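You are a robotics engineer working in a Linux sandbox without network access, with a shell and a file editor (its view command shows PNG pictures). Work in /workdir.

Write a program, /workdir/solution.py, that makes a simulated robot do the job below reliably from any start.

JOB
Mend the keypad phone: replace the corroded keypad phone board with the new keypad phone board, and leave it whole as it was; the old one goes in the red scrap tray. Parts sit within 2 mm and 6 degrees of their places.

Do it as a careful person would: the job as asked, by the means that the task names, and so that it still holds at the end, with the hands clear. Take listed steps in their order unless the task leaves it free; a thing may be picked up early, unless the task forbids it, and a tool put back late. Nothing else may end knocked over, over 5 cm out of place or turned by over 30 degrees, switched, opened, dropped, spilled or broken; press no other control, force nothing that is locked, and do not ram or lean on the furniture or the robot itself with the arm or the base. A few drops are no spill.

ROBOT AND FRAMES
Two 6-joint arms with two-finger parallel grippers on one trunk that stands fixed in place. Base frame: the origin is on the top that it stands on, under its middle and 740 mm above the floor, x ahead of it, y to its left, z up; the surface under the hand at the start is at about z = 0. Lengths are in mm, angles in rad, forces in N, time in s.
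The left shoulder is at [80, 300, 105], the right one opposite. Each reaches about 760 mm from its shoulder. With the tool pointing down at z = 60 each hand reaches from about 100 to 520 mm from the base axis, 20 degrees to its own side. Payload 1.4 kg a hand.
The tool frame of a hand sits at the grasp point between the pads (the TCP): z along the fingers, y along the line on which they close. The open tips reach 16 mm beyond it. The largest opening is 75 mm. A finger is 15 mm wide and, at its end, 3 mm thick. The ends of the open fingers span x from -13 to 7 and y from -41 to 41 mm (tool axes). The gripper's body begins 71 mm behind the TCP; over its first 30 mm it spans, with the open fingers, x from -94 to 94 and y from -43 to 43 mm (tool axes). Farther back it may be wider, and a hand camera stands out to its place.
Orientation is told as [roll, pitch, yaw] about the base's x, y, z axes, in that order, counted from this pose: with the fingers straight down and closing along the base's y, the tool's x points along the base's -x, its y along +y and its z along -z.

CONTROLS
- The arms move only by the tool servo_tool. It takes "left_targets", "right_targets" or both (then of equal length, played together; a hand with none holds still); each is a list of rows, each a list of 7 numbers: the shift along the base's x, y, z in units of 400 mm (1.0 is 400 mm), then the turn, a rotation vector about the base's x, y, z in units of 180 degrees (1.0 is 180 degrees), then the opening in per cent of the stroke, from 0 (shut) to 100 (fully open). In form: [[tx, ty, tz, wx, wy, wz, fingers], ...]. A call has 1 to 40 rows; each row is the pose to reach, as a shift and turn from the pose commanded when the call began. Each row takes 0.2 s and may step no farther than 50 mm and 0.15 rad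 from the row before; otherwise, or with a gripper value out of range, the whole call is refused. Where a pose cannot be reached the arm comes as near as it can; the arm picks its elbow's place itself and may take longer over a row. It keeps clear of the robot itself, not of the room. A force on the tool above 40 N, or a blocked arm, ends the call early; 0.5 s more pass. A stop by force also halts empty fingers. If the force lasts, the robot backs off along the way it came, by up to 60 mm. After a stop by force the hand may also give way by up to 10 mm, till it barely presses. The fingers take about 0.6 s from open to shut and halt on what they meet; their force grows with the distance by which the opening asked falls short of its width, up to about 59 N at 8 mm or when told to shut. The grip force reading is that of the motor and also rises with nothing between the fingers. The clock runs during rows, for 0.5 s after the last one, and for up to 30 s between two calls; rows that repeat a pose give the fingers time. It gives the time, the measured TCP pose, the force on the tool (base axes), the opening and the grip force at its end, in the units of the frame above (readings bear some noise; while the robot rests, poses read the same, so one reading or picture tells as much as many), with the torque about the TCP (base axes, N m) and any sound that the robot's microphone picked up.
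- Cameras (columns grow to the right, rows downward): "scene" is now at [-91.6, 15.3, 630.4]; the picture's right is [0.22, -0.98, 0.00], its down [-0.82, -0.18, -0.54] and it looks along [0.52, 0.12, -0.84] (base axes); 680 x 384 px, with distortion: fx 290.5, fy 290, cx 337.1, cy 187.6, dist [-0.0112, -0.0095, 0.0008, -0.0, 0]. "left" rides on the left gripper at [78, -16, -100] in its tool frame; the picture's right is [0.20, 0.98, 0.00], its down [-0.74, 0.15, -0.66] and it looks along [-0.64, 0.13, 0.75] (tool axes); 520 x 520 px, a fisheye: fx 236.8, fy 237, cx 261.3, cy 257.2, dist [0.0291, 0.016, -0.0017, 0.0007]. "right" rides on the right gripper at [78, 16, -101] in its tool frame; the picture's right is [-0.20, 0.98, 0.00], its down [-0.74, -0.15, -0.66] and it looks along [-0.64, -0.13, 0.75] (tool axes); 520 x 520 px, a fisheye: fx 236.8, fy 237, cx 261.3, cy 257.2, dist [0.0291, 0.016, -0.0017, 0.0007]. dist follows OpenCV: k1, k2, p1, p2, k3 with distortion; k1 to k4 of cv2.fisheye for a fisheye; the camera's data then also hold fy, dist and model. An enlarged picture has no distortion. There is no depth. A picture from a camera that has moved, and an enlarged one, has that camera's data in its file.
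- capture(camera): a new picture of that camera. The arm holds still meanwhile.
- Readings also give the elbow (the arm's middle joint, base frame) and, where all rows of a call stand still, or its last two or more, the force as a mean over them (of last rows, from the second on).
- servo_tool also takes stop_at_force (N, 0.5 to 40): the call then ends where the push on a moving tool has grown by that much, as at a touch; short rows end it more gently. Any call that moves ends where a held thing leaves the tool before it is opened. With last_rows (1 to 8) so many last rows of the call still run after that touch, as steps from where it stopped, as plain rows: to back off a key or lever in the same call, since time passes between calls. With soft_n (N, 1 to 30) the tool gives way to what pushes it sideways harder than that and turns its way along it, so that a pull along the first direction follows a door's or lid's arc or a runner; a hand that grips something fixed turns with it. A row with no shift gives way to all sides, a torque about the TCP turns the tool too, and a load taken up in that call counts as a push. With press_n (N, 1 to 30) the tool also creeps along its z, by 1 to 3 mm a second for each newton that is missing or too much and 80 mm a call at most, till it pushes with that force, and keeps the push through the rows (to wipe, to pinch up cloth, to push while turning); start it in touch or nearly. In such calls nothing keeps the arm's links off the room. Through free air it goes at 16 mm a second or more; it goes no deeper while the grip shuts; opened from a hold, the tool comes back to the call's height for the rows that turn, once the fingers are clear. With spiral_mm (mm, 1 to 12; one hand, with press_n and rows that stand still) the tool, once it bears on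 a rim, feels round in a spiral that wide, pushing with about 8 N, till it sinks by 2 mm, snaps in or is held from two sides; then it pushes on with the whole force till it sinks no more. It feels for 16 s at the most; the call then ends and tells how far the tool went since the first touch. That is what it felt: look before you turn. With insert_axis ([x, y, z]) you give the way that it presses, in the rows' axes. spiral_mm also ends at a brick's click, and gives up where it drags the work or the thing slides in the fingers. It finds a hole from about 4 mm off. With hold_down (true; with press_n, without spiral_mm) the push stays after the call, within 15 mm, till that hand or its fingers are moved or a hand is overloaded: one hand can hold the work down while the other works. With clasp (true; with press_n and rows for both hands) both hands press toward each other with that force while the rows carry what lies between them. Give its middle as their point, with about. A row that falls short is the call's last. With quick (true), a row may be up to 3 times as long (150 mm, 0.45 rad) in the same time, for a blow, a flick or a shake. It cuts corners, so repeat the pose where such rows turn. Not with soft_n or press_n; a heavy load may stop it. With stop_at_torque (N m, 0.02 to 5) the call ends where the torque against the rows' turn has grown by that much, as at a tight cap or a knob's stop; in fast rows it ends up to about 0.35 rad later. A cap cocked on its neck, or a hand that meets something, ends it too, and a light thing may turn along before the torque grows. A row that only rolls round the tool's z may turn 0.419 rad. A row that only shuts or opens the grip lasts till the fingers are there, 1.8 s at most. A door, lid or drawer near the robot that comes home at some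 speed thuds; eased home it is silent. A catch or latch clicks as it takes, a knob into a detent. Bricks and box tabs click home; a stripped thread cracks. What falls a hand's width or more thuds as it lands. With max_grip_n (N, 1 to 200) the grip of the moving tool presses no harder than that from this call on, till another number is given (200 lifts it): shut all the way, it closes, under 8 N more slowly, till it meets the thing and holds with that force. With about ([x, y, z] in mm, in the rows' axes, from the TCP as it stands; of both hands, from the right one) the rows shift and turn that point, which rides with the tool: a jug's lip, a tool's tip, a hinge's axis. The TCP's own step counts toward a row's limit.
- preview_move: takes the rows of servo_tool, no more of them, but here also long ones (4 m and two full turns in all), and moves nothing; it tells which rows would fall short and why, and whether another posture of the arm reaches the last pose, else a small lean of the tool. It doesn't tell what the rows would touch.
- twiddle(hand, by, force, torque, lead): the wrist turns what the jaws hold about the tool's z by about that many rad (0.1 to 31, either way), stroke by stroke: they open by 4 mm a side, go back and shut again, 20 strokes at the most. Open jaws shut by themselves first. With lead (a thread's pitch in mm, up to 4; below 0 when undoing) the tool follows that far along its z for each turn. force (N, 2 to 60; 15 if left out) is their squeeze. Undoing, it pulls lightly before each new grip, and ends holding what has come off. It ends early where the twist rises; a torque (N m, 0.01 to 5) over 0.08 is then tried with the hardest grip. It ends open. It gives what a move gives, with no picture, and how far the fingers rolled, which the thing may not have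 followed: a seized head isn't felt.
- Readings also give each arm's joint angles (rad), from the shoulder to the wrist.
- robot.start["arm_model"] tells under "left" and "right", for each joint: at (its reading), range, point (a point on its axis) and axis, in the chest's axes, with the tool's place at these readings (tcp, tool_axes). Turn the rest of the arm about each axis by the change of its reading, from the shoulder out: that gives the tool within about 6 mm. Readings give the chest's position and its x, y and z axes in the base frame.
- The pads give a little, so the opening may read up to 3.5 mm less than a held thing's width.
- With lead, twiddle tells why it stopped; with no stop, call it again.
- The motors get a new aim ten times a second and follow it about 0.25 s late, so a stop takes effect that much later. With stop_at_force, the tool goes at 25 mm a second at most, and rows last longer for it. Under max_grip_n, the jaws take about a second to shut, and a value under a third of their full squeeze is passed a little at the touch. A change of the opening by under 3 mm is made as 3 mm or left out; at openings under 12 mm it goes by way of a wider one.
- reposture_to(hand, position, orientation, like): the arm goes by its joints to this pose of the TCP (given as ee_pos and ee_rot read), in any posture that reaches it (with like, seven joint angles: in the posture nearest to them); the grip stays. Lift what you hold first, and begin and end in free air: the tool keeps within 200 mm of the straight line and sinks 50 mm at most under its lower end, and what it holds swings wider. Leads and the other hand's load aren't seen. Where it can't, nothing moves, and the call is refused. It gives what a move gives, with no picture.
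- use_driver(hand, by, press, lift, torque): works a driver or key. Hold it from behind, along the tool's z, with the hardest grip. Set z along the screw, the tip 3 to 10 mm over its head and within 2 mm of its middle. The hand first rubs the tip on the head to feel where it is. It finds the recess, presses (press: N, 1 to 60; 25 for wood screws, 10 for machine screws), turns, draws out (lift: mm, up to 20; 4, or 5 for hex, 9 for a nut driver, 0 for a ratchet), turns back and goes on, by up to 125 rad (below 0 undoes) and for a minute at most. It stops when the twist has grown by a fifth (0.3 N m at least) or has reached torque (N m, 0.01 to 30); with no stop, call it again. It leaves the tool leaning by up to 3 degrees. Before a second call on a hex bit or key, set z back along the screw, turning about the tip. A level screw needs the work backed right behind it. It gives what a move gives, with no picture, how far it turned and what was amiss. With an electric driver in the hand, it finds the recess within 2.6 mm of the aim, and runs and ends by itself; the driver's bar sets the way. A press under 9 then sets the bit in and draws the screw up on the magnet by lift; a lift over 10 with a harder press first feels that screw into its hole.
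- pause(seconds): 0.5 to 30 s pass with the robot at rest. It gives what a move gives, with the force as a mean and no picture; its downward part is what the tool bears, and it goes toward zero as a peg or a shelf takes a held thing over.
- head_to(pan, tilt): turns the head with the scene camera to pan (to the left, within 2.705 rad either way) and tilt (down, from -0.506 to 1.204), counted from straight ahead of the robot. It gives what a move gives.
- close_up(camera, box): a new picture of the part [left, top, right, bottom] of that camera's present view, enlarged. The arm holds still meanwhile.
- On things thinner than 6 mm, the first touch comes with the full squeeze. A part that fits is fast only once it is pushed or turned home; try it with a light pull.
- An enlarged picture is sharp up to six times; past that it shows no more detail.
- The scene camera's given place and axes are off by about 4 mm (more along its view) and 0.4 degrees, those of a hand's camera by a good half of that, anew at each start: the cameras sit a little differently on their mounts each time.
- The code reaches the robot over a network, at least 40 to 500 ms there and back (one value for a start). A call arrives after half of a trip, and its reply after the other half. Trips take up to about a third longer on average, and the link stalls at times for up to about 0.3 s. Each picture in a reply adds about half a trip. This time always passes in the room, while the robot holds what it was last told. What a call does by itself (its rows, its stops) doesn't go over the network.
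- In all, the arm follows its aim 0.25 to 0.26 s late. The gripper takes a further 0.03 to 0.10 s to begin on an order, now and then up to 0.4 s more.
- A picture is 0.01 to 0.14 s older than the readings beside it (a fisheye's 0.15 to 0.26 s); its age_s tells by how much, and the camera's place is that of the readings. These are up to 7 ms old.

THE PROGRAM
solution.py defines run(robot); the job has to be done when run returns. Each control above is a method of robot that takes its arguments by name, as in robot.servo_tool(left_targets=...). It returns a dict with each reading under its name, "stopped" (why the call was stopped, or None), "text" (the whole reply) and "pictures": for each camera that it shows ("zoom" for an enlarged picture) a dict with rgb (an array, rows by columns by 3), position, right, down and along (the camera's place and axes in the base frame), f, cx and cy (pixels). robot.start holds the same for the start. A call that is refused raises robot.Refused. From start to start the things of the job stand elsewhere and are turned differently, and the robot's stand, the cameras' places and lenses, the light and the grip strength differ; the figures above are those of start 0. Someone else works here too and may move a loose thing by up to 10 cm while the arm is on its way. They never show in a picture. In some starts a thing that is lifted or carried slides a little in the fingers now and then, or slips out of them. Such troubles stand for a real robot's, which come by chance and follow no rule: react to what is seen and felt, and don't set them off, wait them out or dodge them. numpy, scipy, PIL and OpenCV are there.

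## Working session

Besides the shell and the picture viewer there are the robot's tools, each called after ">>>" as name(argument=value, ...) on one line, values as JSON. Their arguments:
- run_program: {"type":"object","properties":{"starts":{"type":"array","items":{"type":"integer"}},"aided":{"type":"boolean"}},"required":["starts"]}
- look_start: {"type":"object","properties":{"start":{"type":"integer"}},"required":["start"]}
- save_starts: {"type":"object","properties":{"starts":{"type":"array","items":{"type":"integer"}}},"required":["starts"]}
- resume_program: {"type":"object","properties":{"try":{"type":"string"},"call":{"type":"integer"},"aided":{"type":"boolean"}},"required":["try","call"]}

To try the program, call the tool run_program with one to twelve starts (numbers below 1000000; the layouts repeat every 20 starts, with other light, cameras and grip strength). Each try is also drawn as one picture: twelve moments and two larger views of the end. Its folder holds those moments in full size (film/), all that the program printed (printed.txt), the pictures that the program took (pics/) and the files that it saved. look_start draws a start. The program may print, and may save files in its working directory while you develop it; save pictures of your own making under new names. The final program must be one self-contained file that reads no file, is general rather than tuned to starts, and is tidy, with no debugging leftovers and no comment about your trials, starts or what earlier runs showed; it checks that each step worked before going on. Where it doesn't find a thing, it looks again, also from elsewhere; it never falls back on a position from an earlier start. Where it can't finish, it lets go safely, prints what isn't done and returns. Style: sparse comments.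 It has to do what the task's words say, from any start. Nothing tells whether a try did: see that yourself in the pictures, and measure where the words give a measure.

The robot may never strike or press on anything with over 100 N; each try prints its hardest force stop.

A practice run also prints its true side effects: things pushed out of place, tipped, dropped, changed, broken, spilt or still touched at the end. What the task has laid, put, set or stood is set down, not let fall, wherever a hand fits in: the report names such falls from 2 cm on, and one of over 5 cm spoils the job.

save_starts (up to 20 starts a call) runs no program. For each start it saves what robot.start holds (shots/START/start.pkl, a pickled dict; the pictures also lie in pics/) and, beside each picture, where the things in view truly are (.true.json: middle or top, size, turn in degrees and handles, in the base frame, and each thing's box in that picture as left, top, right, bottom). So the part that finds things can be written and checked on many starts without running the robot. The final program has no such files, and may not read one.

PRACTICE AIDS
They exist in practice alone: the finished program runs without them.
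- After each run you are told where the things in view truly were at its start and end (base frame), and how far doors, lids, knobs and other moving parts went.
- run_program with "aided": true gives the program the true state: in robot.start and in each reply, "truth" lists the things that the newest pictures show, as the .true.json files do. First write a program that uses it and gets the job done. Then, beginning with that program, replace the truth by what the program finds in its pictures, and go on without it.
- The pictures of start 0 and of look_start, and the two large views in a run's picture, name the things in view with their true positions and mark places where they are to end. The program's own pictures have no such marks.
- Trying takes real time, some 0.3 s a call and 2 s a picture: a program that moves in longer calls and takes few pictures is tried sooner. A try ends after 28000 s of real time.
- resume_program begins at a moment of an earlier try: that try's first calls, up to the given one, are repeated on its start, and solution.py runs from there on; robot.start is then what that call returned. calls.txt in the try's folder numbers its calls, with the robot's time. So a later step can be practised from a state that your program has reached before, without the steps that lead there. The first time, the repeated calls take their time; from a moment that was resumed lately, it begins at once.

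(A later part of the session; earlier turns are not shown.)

>>> run_program(starts=[9,0,3,4,16], aided=true)

```text
start 9: the program ran to its end; ended at 58 s after 29 calls; force stops 0; side effects: none; picture: runs/008_start9/film.png
truly, at the start (base frame, mm): phone clamp middle [336.0, 150.0, 18.0], turned -70.0 degrees; new keypad phone board middle [322.0, 271.0, 15.0], turned -88.0 degrees; blue front shell middle [336.0, 150.0, 22.0], turned -70.0 degrees; black middle frame middle [336.0, 150.0, 26.0], turned -70.0 degrees; blue battery cover middle [336.0, 150.0, 31.0], turned -70.0 degrees; red scrap tray inside top [334.0, -169.0, 8.0], turned -88.0 degrees; red scrap tray middle [334.0, -169.0, 14.0], turned -88.0 degrees; water damage lesson board middle [347.0, 101.0, 7.0], turned -88.0 degrees; leaflet middle [642.0, 136.0, 133.0], turned -91.0 degrees
truly, at the end (base frame, mm): phone clamp middle [336.0, 150.0, 18.0], turned -70.0 degrees; new keypad phone board middle [322.0, 271.0, 15.0], turned -88.0 degrees; blue front shell middle [336.0, 150.0, 22.0], turned -70.0 degrees; black middle frame middle [336.0, 150.0, 26.0], turned -70.0 degrees; blue battery cover middle [336.0, 150.0, 31.0], turned -70.0 degrees; red scrap tray inside top [334.0, -169.0, 8.0], turned -88.0 degrees; water damage lesson board middle [346.0, 101.0, 7.0], turned -88.0 degrees; red scrap tray middle [334.0, -169.0, 14.0], turned -88.0 degrees; leaflet middle [642.0, 136.0, 133.0], turned -91.0 degrees
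first 0.97 tip [-10.52  -3.33  67.92] ang [-3.63 -2.06 -1.59] surprise [-8.82 -3.98 -0.02 -3.76 -2.45 -1.23] f [ 1.  -0.4  0.2] aim-read [-0.12 -1.83  2.1 ]
45 0.86 tip [-3.54  1.54 44.2 ] ang [-0.23 -0.    0.12] surprise [-0.95  1.47 -1.2  -0.17  0.11  0.06] f [-1.2 -0.2  0.4] aim-read [-0.17 -0.13 -0.2 ]
(3, array([ 0.37,  0.31, -0.38,  0.  , -0.  ,  0.  ]))
28 0.89 tip [-3.66  1.5  28.37] ang [-0.02  0.04 -0.12] surprise [-0.17  1.63 -0.   -0.03 -0.06  0.05] f [-0.4 -0.6 -1. ] aim-read [ 0.19  0.15 -0.19]
(2, array([-0.28, -0.05,  0.3 ,  0.  ,  0.  ,  0.  ]))
28 0.89 tip [-3.08 -0.17 27.53] ang [-0.11 -0.08 -0.16] surprise [-0.4  -0.07 -0.19  0.08 -0.   -0.05] f [ 2.1 -1.9  0.3] aim-read [-0.14 -0.03  0.15]
(5, array([ 0.28,  0.24, -0.03, -0.  , -0.  , -0.  ]))
28 0.9 tip [-2.93  0.28 27.82] ang [0.01 0.04 0.19] surprise [ 0.42  0.41 -0.21 -0.1  -0.02  0.07] f [-0.2 -0.3 -0.8] aim-read [ 0.14  0.12 -0.01]
touch6 0.88 tip [-2.74  0.1  17.49] ang [-0.26 -0.25  0.18] surprise [-0.54  0.4   0.45  0.02  0.   -0.03] f [ 0.93 -0.54  3.03] aim-read [-1.08  0.2  -4.98]
touch20 0.88 tip [-2.75  0.12 17.59] ang [-0.44 -0.44  0.18] surprise [-0.07  0.1   0.4   0.05  0.03 -0.07] f [ 3.07 -1.12 13.28] aim-read [ -1.36   0.74 -19.13]
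up 0.88 tip [-1.68 -1.41 45.73] ang [0.17 0.32 0.12] surprise [ 1.33 -2.17 -0.72 -0.08  0.02  0.1 ] f [ 0.6 -0.1 -1.1] aim-read [ 0.41 -0.87  3.49]

start 0: the program ran to its end; ended at 69 s after 31 calls; force stops 0; side effects: none; picture: runs/008_start0/film.png
truly, at the start (base frame, mm): phone clamp middle [302.0, 92.0, 18.0], turned -109.0 degrees; new keypad phone board middle [332.0, 281.0, 15.0], turned -89.0 degrees; blue front shell middle [302.0, 92.0, 22.0], turned -109.0 degrees; black middle frame middle [302.0, 92.0, 26.0], turned -109.0 degrees; blue battery cover middle [302.0, 92.0, 31.0], turned -109.0 degrees; red scrap tray inside top [338.0, -159.0, 8.0], turned -89.0 degrees; red scrap tray middle [338.0, -159.0, 14.0], turned -89.0 degrees; water damage lesson board middle [354.0, 111.0, 7.0], turned -89.0 degrees; leaflet middle [640.0, 186.0, 133.0], turned -89.0 degrees
truly, at the end (base frame, mm): phone clamp middle [302.0, 92.0, 18.0], turned -109.0 degrees; new keypad phone board middle [332.0, 281.0, 15.0], turned -89.0 degrees; blue front shell middle [302.0, 92.0, 22.0], turned -109.0 degrees; black middle frame middle [302.0, 92.0, 26.0], turned -109.0 degrees; blue battery cover middle [302.0, 92.0, 31.0], turned -109.0 degrees; red scrap tray inside top [338.0, -159.0, 8.0], turned -89.0 degrees; water damage lesson board middle [354.0, 111.0, 7.0], turned -89.0 degrees; red scrap tray middle [338.0, -159.0, 14.0], turned -89.0 degrees; leaflet middle [640.0, 186.0, 133.0], turned -89.0 degrees
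first 0.93 tip [-1.71 -0.85 68.72] ang [ 1.95 -1.89 -0.63] surprise [ 1.47 -2.66 -1.8   2.13 -1.89 -0.6 ] f [-3.5  1.7 -1.6] aim-read [ 0.26 -1.42 -0.5 ]
45 0.94 tip [-3.21 -0.71 46.02] ang [ 0.04 -0.07 -0.24] surprise [ 0.1   0.03 -0.24  0.03  0.05  0.01] f [0.2 0.  0.3] aim-read [ 0.25  0.29 -0.65]
(6, array([ 0.38, -0.14, -0.13, -0.  , -0.  ,  0.  ]))
28 0.91 tip [-4.14 -0.73 28.06] ang [-0.06  0.11 -0.02] surprise [-0.7  -0.72 -0.06 -0.03 -0.04  0.04] f [-0.3  0.1 -1. ] aim-read [ 0.19 -0.07 -0.07]
(1, array([ 0.28,  0.22,  0.17, -0.  ,  0.  ,  0.  ]))
28 0.92 tip [-3.21 -0.37 27.76] ang [ 0.08 -0.04 -0.08] surprise [-0.03 -0.1  -0.05 -0.03  0.02 -0.06] f [-0.8 -0.8  0.7] aim-read [0.03 0.02 0.02]
(2, array([-0.36, -0.19, -0.38,  0.  , -0.  , -0.  ]))
28 0.92 tip [-3.04  0.07 28.62] ang [-0.03  0.05  0.06] surprise [-0.29 -0.2   0.22  0.    0.03 -0.03] f [ 0.5  0.6 -0.2] aim-read [-0.18 -0.09 -0.19]
touch6 0.9 tip [-2.76 -0.05 16.51] ang [-0.13 -0.18  0.1 ] surprise [-0.11 -0.09  0.09 -0.04  0.06  0.1 ] f [ 0.32 -0.3   3.13] aim-read [-0.49 -0.09 -4.4 ]
touch20 0.9 tip [-2.76 -0.01 16.55] ang [-0.15 -0.52  0.1 ] surprise [ 0.04  0.49  0.96  0.09 -0.06  0.02] f [ 1.9 -1.4 11.4] aim-read [ -0.63   0.02 -17.58]
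up 0.94 tip [-3.53  0.33 45.03] ang [ 0.25  0.47 -0.01] surprise [ 0.87  0.12 -1.51 -0.   -0.1  -0.15] f [ 0.8  0.1 -0.8] aim-read [ 1.3  -0.45  3.42]

start 3: the program ran to its end; ended at 94 s after 36 calls; force stops 0; side effects: none; picture: runs/008_start3/film.png
truly, at the start (base frame, mm): phone clamp middle [409.0, 55.0, 18.0], turned -70.0 degrees; new keypad phone board middle [318.0, 261.0, 15.0], turned -88.0 degrees; blue front shell middle [409.0, 55.0, 22.0], turned -70.0 degrees; black middle frame middle [409.0, 55.0, 26.0], turned -70.0 degrees; blue battery cover middle [409.0, 55.0, 31.0], turned -70.0 degrees; red scrap tray inside top [336.0, -179.0, 8.0], turned -88.0 degrees; red scrap tray middle [336.0, -179.0, 14.0], turned -88.0 degrees; water damage lesson board middle [345.0, 92.0, 7.0], turned -88.0 degrees; leaflet middle [635.0, 100.0, 133.0], turned -90.0 degrees
truly, at the end (base frame, mm): phone clamp middle [409.0, 55.0, 18.0], turned -70.0 degrees; new keypad phone board middle [318.0, 261.0, 15.0], turned -88.0 degrees; blue front shell middle [409.0, 55.0, 22.0], turned -70.0 degrees; black middle frame middle [409.0, 55.0, 26.0], turned -70.0 degrees; blue battery cover middle [409.0, 55.0, 31.0], turned -70.0 degrees; red scrap tray inside top [336.0, -179.0, 8.0], turned -88.0 degrees; water damage lesson board middle [345.0, 92.0, 7.0], turned -88.0 degrees; red scrap tray middle [336.0, -179.0, 14.0], turned -88.0 degrees; leaflet middle [635.0, 100.0, 133.0], turned -90.0 degrees
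first 0.48 tip [ 4.15  3.23 69.21] ang [ 2.22 -4.9   0.32] surprise [ 4.5   3.8  -3.06  2.85 -4.61  0.36] f [-1.3  1.4  0.4] aim-read [-1.62  0.67 -2.2 ]
45 0.6 tip [-3.22 -0.83 45.23] ang [-0.3   0.83 -0.16] surprise [-0.16 -0.96 -1.24 -0.24  0.91 -0.23] f [-0.5  1.2  0.2] aim-read [-0.09 -0.18 -0.72]
(2, array([-0.05, -0.22,  0.19, -0.  , -0.  , -0.  ]))
28 0.82 tip [-3.41 -0.78 25.93] ang [ 0.04  2.9  -0.17] surprise [ 0.27 -0.99 -1.92 -0.1   2.82 -0.2 ] f [-0.6 -0.5 -0.7] aim-read [-0.02 -0.11  0.1 ]
(6, array([ 0.05, -0.49,  0.26,  0.  , -0.  ,  0.  ]))
28 0.85 tip [-2.65  0.82 28.05] ang [0.07 0.14 0.07] surprise [ 0.26  0.31  0.28  0.1  -0.01  0.08] f [ 0.8 -0.4 -0.4] aim-read [ 0.03 -0.25  0.13]
(6, array([ 1.31, -0.18,  2.3 , -0.  , -0.01,  0.  ]))
28 0.85 tip [-3.15  1.49 25.67] ang [ 0.2   0.29 -0.02] surprise [ 1.07  0.7  -0.05  0.01 -0.02  0.12] f [-2.6  1.5 -1.1] aim-read [ 0.66 -0.09  1.15]
touch6 0.84 tip [-1.72 -0.45 15.7 ] ang [-0.34 -0.14  0.07] surprise [-0.26 -0.25  0.39 -0.03  0.08  0.  ] f [ 1.35 -0.81  0.64] aim-read [-1.44 -0.58 -3.29]
touch20 0.84 tip [-1.95 -0.17 14.66] ang [-0.33 -0.14  0.08] surprise [-0.03 -0.1   0.65  0.01  0.    0.01] f [ 4.53 -2.17  9.09] aim-read [ -0.95  -1.13 -15.98]
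up 0.87 tip [-2.76  0.75 45.24] ang [0.04 0.16 0.04] surprise [ 0.03  0.45 -1.36 -0.03  0.01 -0.05] f [ 0.3 -0.2 -0.3] aim-read [-0.15 -0.19  3.41]

start 4: the program ran to its end; ended at 59 s after 29 calls; force stops 0; side effects: none; picture: runs/008_start4/film.png
truly, at the start (base frame, mm): phone clamp middle [331.0, 88.0, 18.0], turned -55.0 degrees; new keypad phone board middle [340.0, 300.0, 15.0], turned -90.0 degrees; blue front shell middle [331.0, 88.0, 22.0], turned -55.0 degrees; black middle frame middle [331.0, 88.0, 26.0], turned -55.0 degrees; blue battery cover middle [331.0, 88.0, 31.0], turned -55.0 degrees; red scrap tray inside top [343.0, -140.0, 8.0], turned -90.0 degrees; water damage lesson board middle [361.0, 130.0, 7.0], turned -90.0 degrees; red scrap tray middle [343.0, -140.0, 14.0], turned -90.0 degrees; leaflet middle [642.0, 174.0, 133.0], turned -90.0 degrees
truly, at the end (base frame, mm): phone clamp middle [331.0, 88.0, 18.0], turned -55.0 degrees; new keypad phone board middle [340.0, 300.0, 15.0], turned -90.0 degrees; blue front shell middle [331.0, 88.0, 22.0], turned -55.0 degrees; black middle frame middle [331.0, 88.0, 26.0], turned -55.0 degrees; blue battery cover middle [331.0, 88.0, 31.0], turned -55.0 degrees; red scrap tray inside top [343.0, -140.0, 8.0], turned -90.0 degrees; water damage lesson board middle [361.0, 130.0, 7.0], turned -90.0 degrees; red scrap tray middle [343.0, -140.0, 14.0], turned -90.0 degrees; leaflet middle [642.0, 174.0, 133.0], turned -90.0 degrees
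first 0.54 tip [ 3.9  10.06 69.55] ang [ 4.57 -2.93 -2.28] surprise [ 7.28  7.68 -0.72  4.39 -3.32 -2.31] f [-1.2  0.8  0.1] aim-read [ 1.64 -0.22 -0.2 ]
45 0.69 tip [-3.45 -1.71 40.57] ang [ 0.74 -0.06  0.57] surprise [-0.44 -1.68 -4.25  0.71  0.02  0.58] f [0.6 0.5 0.5] aim-read [-0.06  0.11  0.08]
(2, array([-0.09, -0.22, -0.3 ,  0.  ,  0.  , -0.  ]))
28 0.88 tip [-3.53 -1.61 25.86] ang [1.   1.49 0.07] surprise [-0.3  -1.99 -2.47  1.14  1.45  0.06] f [-0.2  0.1 -0.1] aim-read [-0.05 -0.11 -0.15]
(1, array([-0.32,  0.3 , -0.07, -0.  ,  0.  , -0.  ]))
28 0.86 tip [-2.42  0.37 27.46] ang [ 0.03 -0.1   0.29] surprise [ 0.48  0.79 -0.57  0.01  0.02  0.21] f [ 2.  -2.4  1.3] aim-read [-0.03  0.03 -0.01]
(6, array([ 0.75,  0.24, -0.1 ,  0.  , -0.  ,  0.  ]))
28 0.85 tip [-3.9  -0.02 28.15] ang [-0.05  0.04 -0.1 ] surprise [-0.14 -0.24  0.04 -0.1  -0.13 -0.02] f [-0.9  0.2  0. ] aim-read [ 0.37  0.12 -0.05]
touch6 0.86 tip [-3.26 -1.39 16.65] ang [-0.13 -0.05 -0.13] surprise [-0.17 -1.1   0.38  0.16  0.03 -0.07] f [ 0.14 -0.32  3.72] aim-read [ 0.09 -0.18 -4.27]
touch20 0.86 tip [-3.27 -1.37 16.7 ] ang [-0.25 -0.06 -0.11] surprise [ 0.66  0.07  0.88 -0.01 -0.01  0.02] f [ 2.18 -0.31 12.58] aim-read [  0.62  -0.27 -17.89]
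up 0.89 tip [-4.48  3.04 44.64] ang [ 0.23  0.19 -0.12] surprise [-0.94  2.71 -1.42 -0.03  0.03 -0.09] f [ 0.8 -1.9  1.1] aim-read [0.4  0.5  3.93]

start 16: the program ran to its end; ended at 59 s after 29 calls; force stops 0; side effects: none; picture: runs/008_start16/film.png
truly, at the start (base frame, mm): phone clamp middle [322.0, 44.0, 18.0], turned -129.0 degrees; new keypad phone board middle [281.0, 295.0, 15.0], turned -89.0 degrees; blue front shell middle [322.0, 44.0, 22.0], turned -129.0 degrees; black middle frame middle [322.0, 44.0, 26.0], turned -129.0 degrees; blue battery cover middle [322.0, 44.0, 31.0], turned -129.0 degrees; red scrap tray inside top [286.0, -145.0, 8.0], turned -89.0 degrees; red scrap tray middle [286.0, -145.0, 14.0], turned -89.0 degrees; water damage lesson board middle [303.0, 126.0, 7.0], turned -89.0 degrees; leaflet middle [593.0, 117.0, 133.0], turned -90.0 degrees
truly, at the end (base frame, mm): phone clamp middle [322.0, 44.0, 18.0], turned -129.0 degrees; new keypad phone board middle [281.0, 295.0, 15.0], turned -89.0 degrees; blue front shell middle [322.0, 44.0, 22.0], turned -129.0 degrees; black middle frame middle [322.0, 44.0, 26.0], turned -129.0 degrees; blue battery cover middle [322.0, 44.0, 31.0], turned -129.0 degrees; red scrap tray inside top [286.0, -145.0, 8.0], turned -89.0 degrees; water damage lesson board middle [303.0, 126.0, 7.0], turned -89.0 degrees; red scrap tray middle [286.0, -145.0, 14.0], turned -89.0 degrees; leaflet middle [593.0, 117.0, 133.0], turned -90.0 degrees
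first 0.92 tip [ 3.68 -9.98 66.95] ang [ 2.82 -5.33  5.24] surprise [  5.82 -11.14  -3.43   2.93  -5.33   5.32] f [-1.4  1.9 -0.7] aim-read [ 0.27 -0.61 -0.3 ]
45 0.59 tip [-3.78 -0.04 42.63] ang [ 0.89  0.86 -0.23] surprise [-0.46 -0.45 -2.14  0.8   0.83 -0.18] f [ 0.5 -0.4  0.3] aim-read [-0.02 -0.09  0.12]
(1, array([ 0.18,  0.28, -0.21, -0.  , -0.  , -0.  ]))
28 0.59 tip [-4.85 -0.75 28.5 ] ang [-0.15 -0.03  0.07] surprise [-1.91 -0.36  0.31 -0.1  -0.18 -0.01] f [ 0.  -0.4 -0.1] aim-read [ 0.02  0.03 -0.02]
(6, array([-0.14, -0.18,  0.6 , -0.  , -0.  , -0.  ]))
28 0.87 tip [-3.95 -0.53 27.3 ] ang [ 0.04 -0.06 -0.07] surprise [-0.98 -0.8  -0.11 -0.04 -0.2  -0.15] f [ 1.  -0.2 -0.9] aim-read [-0.07 -0.09  0.3 ]
(1, array([ 0.24, -0.09, -0.22,  0.  , -0.  , -0.  ]))
28 0.88 tip [-3.06 -0.18 28.04] ang [ 0.01 -0.11  0.02] surprise [ 0.16 -0.06 -0.15  0.09 -0.04 -0.03] f [-0.7  1.5 -0.9] aim-read [ 0.02 -0.01 -0.02]
touch6 0.87 tip [-2.84 -0.21 16.2 ] ang [-0.03 -0.44  0.02] surprise [-1.23 -0.2   0.2  -0.16 -0.06  0.2 ] f [ 0.08 -0.07  0.51] aim-read [-1.34  0.92 -3.87]
touch20 0.86 tip [-3.36 -0.17 14.84] ang [-0.04 -0.54  0.02] surprise [-0.16  0.6   0.83 -0.02  0.13  0.07] f [ 3.6  -2.24  9.51] aim-read [ -0.92   0.49 -16.  ]
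up 0.42 tip [-3.76 -0.9  49.98] ang [-0.08 -1.97 -0.61] surprise [-1.55 -0.01  0.13 -0.02 -1.81 -0.88] f [-1.8  0.6 -0.2] aim-read [0.44 0.78 0.12]
```

```bash
cd /workdir; for d in $(ls -d runs/*|tail -5); do echo $d; ls $d; cat $d/printed.txt; done
```

```text
runs/008_start0
calls.txt
film
film.png
log.pkl
pics
printed.txt
solution.py
first 0.93 tip [-1.71 -0.85 68.72] ang [ 1.95 -1.89 -0.63] surprise [ 1.47 -2.66 -1.8   2.13 -1.89 -0.6 ] f [-3.5  1.7 -1.6] aim-read [ 0.26 -1.42 -0.5 ]
45 0.94 tip [-3.21 -0.71 46.02] ang [ 0.04 -0.07 -0.24] surprise [ 0.1   0.03 -0.24  0.03  0.05  0.01] f [0.2 0.  0.3] aim-read [ 0.25  0.29 -0.65]
(6, array([ 0.38, -0.14, -0.13, -0.  , -0.  ,  0.  ]))
28 0.91 tip [-4.14 -0.73 28.06] ang [-0.06  0.11 -0.02] surprise [-0.7  -0.72 -0.06 -0.03 -0.04  0.04] f [-0.3  0.1 -1. ] aim-read [ 0.19 -0.07 -0.07]
(1, array([ 0.28,  0.22,  0.17, -0.  ,  0.  ,  0.  ]))
28 0.92 tip [-3.21 -0.37 27.76] ang [ 0.08 -0.04 -0.08] surprise [-0.03 -0.1  -0.05 -0.03  0.02 -0.06] f [-0.8 -0.8  0.7] aim-read [0.03 0.02 0.02]
(2, array([-0.36, -0.19, -0.38,  0.  , -0.  , -0.  ]))
28 0.92 tip [-3.04  0.07 28.62] ang [-0.03  0.05  0.06] surprise [-0.29 -0.2   0.22  0.    0.03 -0.03] f [ 0.5  0.6 -0.2] aim-read [-0.18 -0.09 -0.19]
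touch6 0.9 tip [-2.76 -0.05 16.51] ang [-0.13 -0.18  0.1 ] surprise [-0.11 -0.09  0.09 -0.04  0.06  0.1 ] f [ 0.32 -0.3   3.13] aim-read [-0.49 -0.09 -4.4 ]
touch20 0.9 tip [-2.76 -0.01 16.55] ang [-0.15 -0.52  0.1 ] surprise [ 0.04  0.49  0.96  0.09 -0.06  0.02] f [ 1.9 -1.4 11.4] aim-read [ -0.63   0.02 -17.58]
up 0.94 tip [-3.53  0.33 45.03] ang [ 0.25  0.47 -0.01] surprise [ 0.87  0.12 -1.51 -0.   -0.1  -0.15] f [ 0.8  0.1 -0.8] aim-read [ 1.3  -0.45  3.42]
runs/008_start16
calls.txt
film
film.png
log.pkl
pics
printed.txt
solution.py
first 0.92 tip [ 3.68 -9.98 66.95] ang [ 2.82 -5.33  5.24] surprise [  5.82 -11.14  -3.43   2.93  -5.33   5.32] f [-1.4  1.9 -0.7] aim-read [ 0.27 -0.61 -0.3 ]
45 0.59 tip [-3.78 -0.04 42.63] ang [ 0.89  0.86 -0.23] surprise [-0.46 -0.45 -2.14  0.8   0.83 -0.18] f [ 0.5 -0.4  0.3] aim-read [-0.02 -0.09  0.12]
(1, array([ 0.18,  0.28, -0.21, -0.  , -0.  , -0.  ]))
28 0.59 tip [-4.85 -0.75 28.5 ] ang [-0.15 -0.03  0.07] surprise [-1.91 -0.36  0.31 -0.1  -0.18 -0.01] f [ 0.  -0.4 -0.1] aim-read [ 0.02  0.03 -0.02]
(6, array([-0.14, -0.18,  0.6 , -0.  , -0.  , -0.  ]))
28 0.87 tip [-3.95 -0.53 27.3 ] ang [ 0.04 -0.06 -0.07] surprise [-0.98 -0.8  -0.11 -0.04 -0.2  -0.15] f [ 1.  -0.2 -0.9] aim-read [-0.07 -0.09  0.3 ]
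(1, array([ 0.24, -0.09, -0.22,  0.  , -0.  , -0.  ]))
28 0.88 tip [-3.06 -0.18 28.04] ang [ 0.01 -0.11  0.02] surprise [ 0.16 -0.06 -0.15  0.09 -0.04 -0.03] f [-0.7  1.5 -0.9] aim-read [ 0.02 -0.01 -0.02]
touch6 0.87 tip [-2.84 -0.21 16.2 ] ang [-0.03 -0.44  0.02] surprise [-1.23 -0.2   0.2  -0.16 -0.06  0.2 ] f [ 0.08 -0.07  0.51] aim-read [-1.34  0.92 -3.87]
touch20 0.86 tip [-3.36 -0.17 14.84] ang [-0.04 -0.54  0.02] surprise [-0.16  0.6   0.83 -0.02  0.13  0.07] f [ 3.6  -2.24  9.51] aim-read [ -0.92   0.49 -16.  ]
up 0.42 tip [-3.76 -0.9  49.98] ang [-0.08 -1.97 -0.61] surprise [-1.55 -0.01  0.13 -0.02 -1.81 -0.88] f [-1.8  0.6 -0.2] aim-read [0.44 0.78 0.12]
runs/008_start3
calls.txt
film
film.png
log.pkl
pics
printed.txt
solution.py
first 0.48 tip [ 4.15  3.23 69.21] ang [ 2.22 -4.9   0.32] surprise [ 4.5   3.8  -3.06  2.85 -4.61  0.36] f [-1.3  1.4  0.4] aim-read [-1.62  0.67 -2.2 ]
45 0.6 tip [-3.22 -0.83 45.23] ang [-0.3   0.83 -0.16] surprise [-0.16 -0.96 -1.24 -0.24  0.91 -0.23] f [-0.5  1.2  0.2] aim-read [-0.09 -0.18 -0.72]
(2, array([-0.05, -0.22,  0.19, -0.  , -0.  , -0.  ]))
28 0.82 tip [-3.41 -0.78 25.93] ang [ 0.04  2.9  -0.17] surprise [ 0.27 -0.99 -1.92 -0.1   2.82 -0.2 ] f [-0.6 -0.5 -0.7] aim-read [-0.02 -0.11  0.1 ]
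(6, array([ 0.05, -0.49,  0.26,  0.  , -0.  ,  0.  ]))
28 0.85 tip [-2.65  0.82 28.05] ang [0.07 0.14 0.07] surprise [ 0.26  0.31  0.28  0.1  -0.01  0.08] f [ 0.8 -0.4 -0.4] aim-read [ 0.03 -0.25  0.13]
(6, array([ 1.31, -0.18,  2.3 , -0.  , -0.01,  0.  ]))
28 0.85 tip [-3.15  1.49 25.67] ang [ 0.2   0.29 -0.02] surprise [ 1.07  0.7  -0.05  0.01 -0.02  0.12] f [-2.6  1.5 -1.1] aim-read [ 0.66 -0.09  1.15]
touch6 0.84 tip [-1.72 -0.45 15.7 ] ang [-0.34 -0.14  0.07] surprise [-0.26 -0.25  0.39 -0.03  0.08  0.  ] f [ 1.35 -0.81  0.64] aim-read [-1.44 -0.58 -3.29]
touch20 0.84 tip [-1.95 -0.17 14.66] ang [-0.33 -0.14  0.08] surprise [-0.03 -0.1   0.65  0.01  0.    0.01] f [ 4.53 -2.17  9.09] aim-read [ -0.95  -1.13 -15.98]
up 0.87 tip [-2.76  0.75 45.24] ang [0.04 0.16 0.04] surprise [ 0.03  0.45 -1.36 -0.03  0.01 -0.05] f [ 0.3 -0.2 -0.3] aim-read [-0.15 -0.19  3.41]
runs/008_start4
calls.txt
film
film.png
log.pkl
pics
printed.txt
solution.py
first 0.54 tip [ 3.9  10.06 69.55] ang [ 4.57 -2.93 -2.28] surprise [ 7.28  7.68 -0.72  4.39 -3.32 -2.31] f [-1.2  0.8  0.1] aim-read [ 1.64 -0.22 -0.2 ]
45 0.69 tip [-3.45 -1.71 40.57] ang [ 0.74 -0.06  0.57] surprise [-0.44 -1.68 -4.25  0.71  0.02  0.58] f [0.6 0.5 0.5] aim-read [-0.06  0.11  0.08]
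(2, array([-0.09, -0.22, -0.3 ,  0.  ,  0.  , -0.  ]))
28 0.88 tip [-3.53 -1.61 25.86] ang [1.   1.49 0.07] surprise [-0.3  -1.99 -2.47  1.14  1.45  0.06] f [-0.2  0.1 -0.1] aim-read [-0.05 -0.11 -0.15]
(1, array([-0.32,  0.3 , -0.07, -0.  ,  0.  , -0.  ]))
28 0.86 tip [-2.42  0.37 27.46] ang [ 0.03 -0.1   0.29] surprise [ 0.48  0.79 -0.57  0.01  0.02  0.21] f [ 2.  -2.4  1.3] aim-read [-0.03  0.03 -0.01]
(6, array([ 0.75,  0.24, -0.1 ,  0.  , -0.  ,  0.  ]))
28 0.85 tip [-3.9  -0.02 28.15] ang [-0.05  0.04 -0.1 ] surprise [-0.14 -0.24  0.04 -0.1  -0.13 -0.02] f [-0.9  0.2  0. ] aim-read [ 0.37  0.12 -0.05]
touch6 0.86 tip [-3.26 -1.39 16.65] ang [-0.13 -0.05 -0.13] surprise [-0.17 -1.1   0.38  0.16  0.03 -0.07] f [ 0.14 -0.32  3.72] aim-read [ 0.09 -0.18 -4.27]
touch20 0.86 tip [-3.27 -1.37 16.7 ] ang [-0.25 -0.06 -0.11] surprise [ 0.66  0.07  0.88 -0.01 -0.01  0.02] f [ 2.18 -0.31 12.58] aim-read [  0.62  -0.27 -17.89]
up 0.89 tip [-4.48  3.04 44.64] ang [ 0.23  0.19 -0.12] surprise [-0.94  2.71 -1.42 -0.03  0.03 -0.09] f [ 0.8 -1.9  1.1] aim-read [0.4  0.5  3.93]
runs/008_start9
calls.txt
film
film.png
log.pkl
pics
printed.txt
solution.py
first 0.97 tip [-10.52  -3.33  67.92] ang [-3.63 -2.06 -1.59] surprise [-8.82 -3.98 -0.02 -3.76 -2.45 -1.23] f [ 1.  -0.4  0.2] aim-read [-0.12 -1.83  2.1 ]
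45 0.86 tip [-3.54  1.54 44.2 ] ang [-0.23 -0.    0.12] surprise [-0.95  1.47 -1.2  -0.17  0.11  0.06] f [-1.2 -0.2  0.4] aim-read [-0.17 -0.13 -0.2 ]
(3, array([ 0.37,  0.31, -0.38,  0.  , -0.  ,  0.  ]))
28 0.89 tip [-3.66  1.5  28.37] ang [-0.02  0.04 -0.12] surprise [-0.17  1.63 -0.   -0.03 -0.06  0.05] f [-0.4 -0.6 -1. ] aim-read [ 0.19  0.15 -0.19]
(2, array([-0.28, -0.05,  0.3 ,  0.  ,  0.  ,  0.  ]))
28 0.89 tip [-3.08 -0.17 27.53] ang [-0.11 -0.08 -0.16] surprise [-0.4  -0.07 -0.19  0.08 -0.   -0.05] f [ 2.1 -1.9  0.3] aim-read [-0.14 -0.03  0.15]
(5, array([ 0.28,  0.24, -0.03, -0.  , -0.  , -0.  ]))
28 0.9 tip [-2.93  0.28 27.82] ang [0.01 0.04 0.19] surprise [ 0.42  0.41 -0.21 -0.1  -0.02  0.07] f [-0.2 -0.3 -0.8] aim-read [ 0.14  0.12 -0.01]
touch6 0.88 tip [-2.74  0.1  17.49] ang [-0.26 -0.25  0.18] surprise [-0.54  0.4   0.45  0.02  0.   -0.03] f [ 0.93 -0.54  3.03] aim-read [-1.08  0.2  -4.98]
touch20 0.88 tip [-2.75  0.12 17.59] ang [-0.44 -0.44  0.18] surprise [-0.07  0.1   0.4   0.05  0.03 -0.07] f [ 3.07 -1.12 13.28] aim-read [ -1.36   0.74 -19.13]
up 0.88 tip [-1.68 -1.41 45.73] ang [0.17 0.32 0.12] surprise [ 1.33 -2.17 -0.72 -0.08  0.02  0.1 ] f [ 0.6 -0.1 -1.1] aim-read [ 0.41 -0.87  3.49]
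```

```bash
cd /workdir && ls && ls src dev runs && cat src/a_geom.py src/b_vision.py
```

```text
dev
pics
runs
shots
solution.py
src
start0
dev:
ba.py
ba1.pkl
base.py
e1.py
e2.py
e3.py
e4.py
e5.py
e6.py
fing.pkl
geo.py
hand0.py
lib.py
models0.py
mont.py
t1.py
t2.py
t3.py
t4.py

runs:
002_start3
003_start0
004_start0
005_start9
006_start9
007_start9
008_start0
008_start16
008_start3
008_start4
008_start9

src:
a_geom.py
b_vision.py
import math

import cv2
import numpy as np
from scipy.optimize import least_squares
from scipy.spatial import ConvexHull
from scipy.spatial.transform import Rotation

inv = np.linalg.inv
norm = np.linalg.norm
DOWN = np.diag([-1.0, 1.0, -1.0])


class Trouble(Exception):
    """A step can't be completed."""


# ---------------------------------------------------------------- geometry

def rot(vector):
    return Rotation.from_rotvec(vector).as_matrix()


def rotvec(matrix):
    return Rotation.from_matrix(matrix[:3, :3]).as_rotvec()


def pose(position=(0, 0, 0), axes=np.eye(3)):
    T = np.eye(4)
    T[:3, :3], T[:3, 3] = axes, position
    return T


def flat(x, y, z, yaw=0.0):
    return pose((x, y, z), rot((0, 0, yaw)))


def twist(x):
    return pose(x[:3], rot(x[3:]))


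def gap(goal, now):
    """Shift and turn, in the common frame, that lead from one pose to another."""
    return np.r_[goal[:3, 3] - now[:3, 3], rotvec(goal[:3, :3] @ now[:3, :3].T)]


def moved(T, step):
    return pose(T[:3, 3] + step[:3], rot(step[3:]) @ T[:3, :3])


def lifted(T, height):
    return pose(T[:3, 3] + (0, 0, height), T[:3, :3])


def apply(T, points):
    return np.asarray(points, float) @ T[:3, :3].T + T[:3, 3]


def yaw_of(T):
    return math.atan2(-T[0, 1], T[1, 1])


def tilt_of(T):
    return math.degrees(math.acos(min(1.0, T[2, 2])))


def wrap(angle):
    return (angle + math.pi) % (2 * math.pi) - math.pi


def box(x0, x1, y0, y1, z0, z1):
    return np.array([(x, y, z) for x in (x0, x1) for y in (y0, y1) for z in (z0, z1)], float)


def rectangle(x0, x1, y0, y1, z, corner=0.0):
    c = corner
    return [((x, y0 + c, z), (x, y1 - c, z)) for x in (x0, x1)] + \
           [((x0 + c, y, z), (x1 - c, y, z)) for y in (y0, y1)]


def circle(x, y, z, radius, sides=12):
    p = [(x + radius * math.cos(a), y + radius * math.sin(a), z)
         for a in np.linspace(0, 2 * math.pi, sides + 1)]
    return list(zip(p, p[1:]))


def faces_of(solid):
    return np.unique(np.round(ConvexHull(solid).equations, 6), axis=0)


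def hidden(points, eye, solids, skin=0.12):
    """Which points lie behind one of the convex solids (given by their faces)."""
    out = np.zeros(len(points), bool)
    for faces in solids:
        depth = points @ faces[:, :3].T + faces[:, 3] + skin
        slope = (eye - points) @ faces[:, :3].T
        slope[slope == 0] = 1e-12
        t = -depth / slope
        enter = np.where(slope < 0, t, 0).max(1).clip(0, None)
        out |= enter < np.where(slope > 0, t, 1).min(1).clip(None, 1)
    return out


class Shape:
    """Sample points on a thing's visible edges, and the solids that may hide them."""

    def __init__(self, edges, solids=(), spacing=1.5):
        points, along = [], []
        for a, b in edges:
            a, b = np.array(a, float), np.array(b, float)
            n = max(1, int(norm(b - a) / spacing))
            points += [a + (b - a) * (k + 1) / (n + 1) for k in range(n)]
            along += [(b - a) / norm(b - a)] * n
        self.points, self.along = np.array(points), np.array(along)
        self.solids = list(solids)
        self.faces = [faces_of(s) for s in solids]


# ---------------------------------------------------------------- pictures

class Shot:
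    """An enlarged picture: a pinhole view along the camera's own axes."""

    def __init__(self, picture):
        self.rgb = cv2.GaussianBlur(picture['rgb'].astype(np.float32), (0, 0), 0.7)
        self.f = float(picture['f'])
        self.centre = np.array([picture['cx'], picture['cy']], float) - 0.4
        self.size = np.array(self.rgb.shape[1::-1])
        self.blocked = np.zeros(self.rgb.shape[:2], np.uint8)
        fine = self.rgb[::3, 2:] - self.rgb[::3, :-2]
        self.grain = max(0.6, float(np.median(norm(fine, axis=2))))

    def project(self, points):
        return self.f * points[..., :2] / np.maximum(points[..., 2:], 1.0) + self.centre

    def block(self, solid, margin=1.0):
        """Marks what a convex solid, given in the camera's frame, covers."""
        outline = cv2.convexHull(self.project(solid).clip(-5000, 5000).round().astype(np.int32))
        width = max(1, round(2 * margin * self.f / solid[:, 2].mean()))
        cv2.fillConvexPoly(self.blocked, outline, 1)
        cv2.polylines(self.blocked, [outline], True, 1, width)

    def sees(self, uv):
        inside = ((uv > 3) & (uv < self.size - 4)).all(-1)
        cell = uv.clip(0, self.size - 1).astype(int)
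        return inside & (self.blocked[cell[..., 1], cell[..., 0]] == 0)

    def colours(self, uv):
        uv = uv.astype(np.float32)
        return cv2.remap(self.rgb, uv[..., 0], uv[..., 1], cv2.INTER_LINEAR,
                         borderMode=cv2.BORDER_REPLICATE)

    def edges_near(self, points, along, reach):
        """For each model point the colour steps along its normal, within reach (mm)."""
        uv = self.project(points)
        tangent = self.project(points + 0.1 * along) - uv
        tangent /= norm(tangent, axis=1, keepdims=True) + 1e-9
        normal = tangent[:, ::-1] * (-1, 1)
        width = max(3.0, reach * self.f / np.median(points[:, 2]))
        s = np.arange(-math.ceil(width) - 1, math.ceil(width) + 1.1, 0.5)
        line = uv[:, None] + s[:, None] * normal[:, None]
        profile = sum(self.colours(line + k * tangent[:, None]) for k in (-2, -1, 0, 1, 2)) / 5
        step = norm(profile[:, 3:] - profile[:, :-3], axis=2)
        before, here, after = step[:, :-2], step[:, 1:-1], step[:, 2:]
        offset = s[2:-3] + 0.25 + 0.25 * (before - after) / np.minimum(before - 2 * here + after, -1e-6)
        peak = (here > before) & (here >= after) & (here > 1.5 * self.grain + 1.0)
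        strength = peak * here / (here + 4 * self.grain + 4) * (here / (step.max(1)[:, None] + 1e-6)) ** 0.7
        best = np.argsort(-strength, axis=1)[:, :5]
        return uv, normal, np.take_along_axis(offset, best, 1), np.take_along_axis(strength, best, 1)


class Fit:
    """A pose in the camera's frame, and the share of the edges in view that confirm it."""

    def __init__(self, T, share, count, spread):
        self.T, self.share, self.count, self.spread = T, share, count, spread


def fit_shape(shots, shape, T, reach=2.0, slack=(10, 10, 10, 0.2, 0.2, 0.2), others=()):
    """Refines a shape's pose on the pictures' edges; slack is its freedom in its own axes."""
    start, slack = T, np.array(slack, float)
    share, count, normal_matrix = 0.0, 0, np.diag(slack ** -2)
    for width in (reach, reach / 2, 0.6) if reach > 1.5 else (reach, 0.6):
        seen = ~hidden(shape.points, inv(T)[:3, 3], shape.faces + list(others))
        found = []
        for shot in shots:
            index = np.flatnonzero(seen & shot.sees(shot.project(apply(T, shape.points))))
            if len(index):
                points = shape.points[index]
                found.append((shot, points, *shot.edges_near(
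                    apply(T, points), shape.along[index] @ T[:3, :3].T, width)))
        if not found:
            break
        for sigma in np.geomspace(0.7 * width, max(0.12, 0.15 * width), 7):
            J, r, w, good = [], [], [], []
            for shot, points, uv, normal, offset, strength in found:
                q = apply(T, points)
                scale = shot.f / q[:, 2]
                miss = (((shot.project(q) - uv) * normal).sum(1)[:, None] - offset) / scale[:, None]
                blur = np.maximum(sigma, 0.7 / scale)[:, None]
                score = strength * np.exp(-0.5 * (miss / blur) ** 2)
                pick = np.arange(len(q)), score.argmax(1)
                pull = np.c_[normal, -(normal * q[:, :2]).sum(1) / q[:, 2]] @ T[:3, :3]
                J.append(np.c_[pull, np.cross(points, pull)])
                r.append(miss[pick])
                w.append(score[pick] / (score[pick] + 0.15) / blur[:, 0] ** 2)
                good.append((score[pick] > 0.05) & (abs(miss[pick]) < np.maximum(0.25, 1.0 / scale)))
            J, r, w, good = np.vstack(J), np.hstack(r), np.hstack(w), np.hstack(good)
            away = inv(start) @ T
            normal_matrix = (J.T * w) @ J + np.diag(slack ** -2)
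            gradient = (J.T * w) @ r + np.r_[away[:3, 3], rotvec(away)] / slack ** 2
            T = T @ twist(-np.linalg.solve(normal_matrix, gradient))
            share, count = good.mean(), int(good.sum())
    return Fit(T, share, count, np.sqrt(np.diag(inv(normal_matrix))))
```

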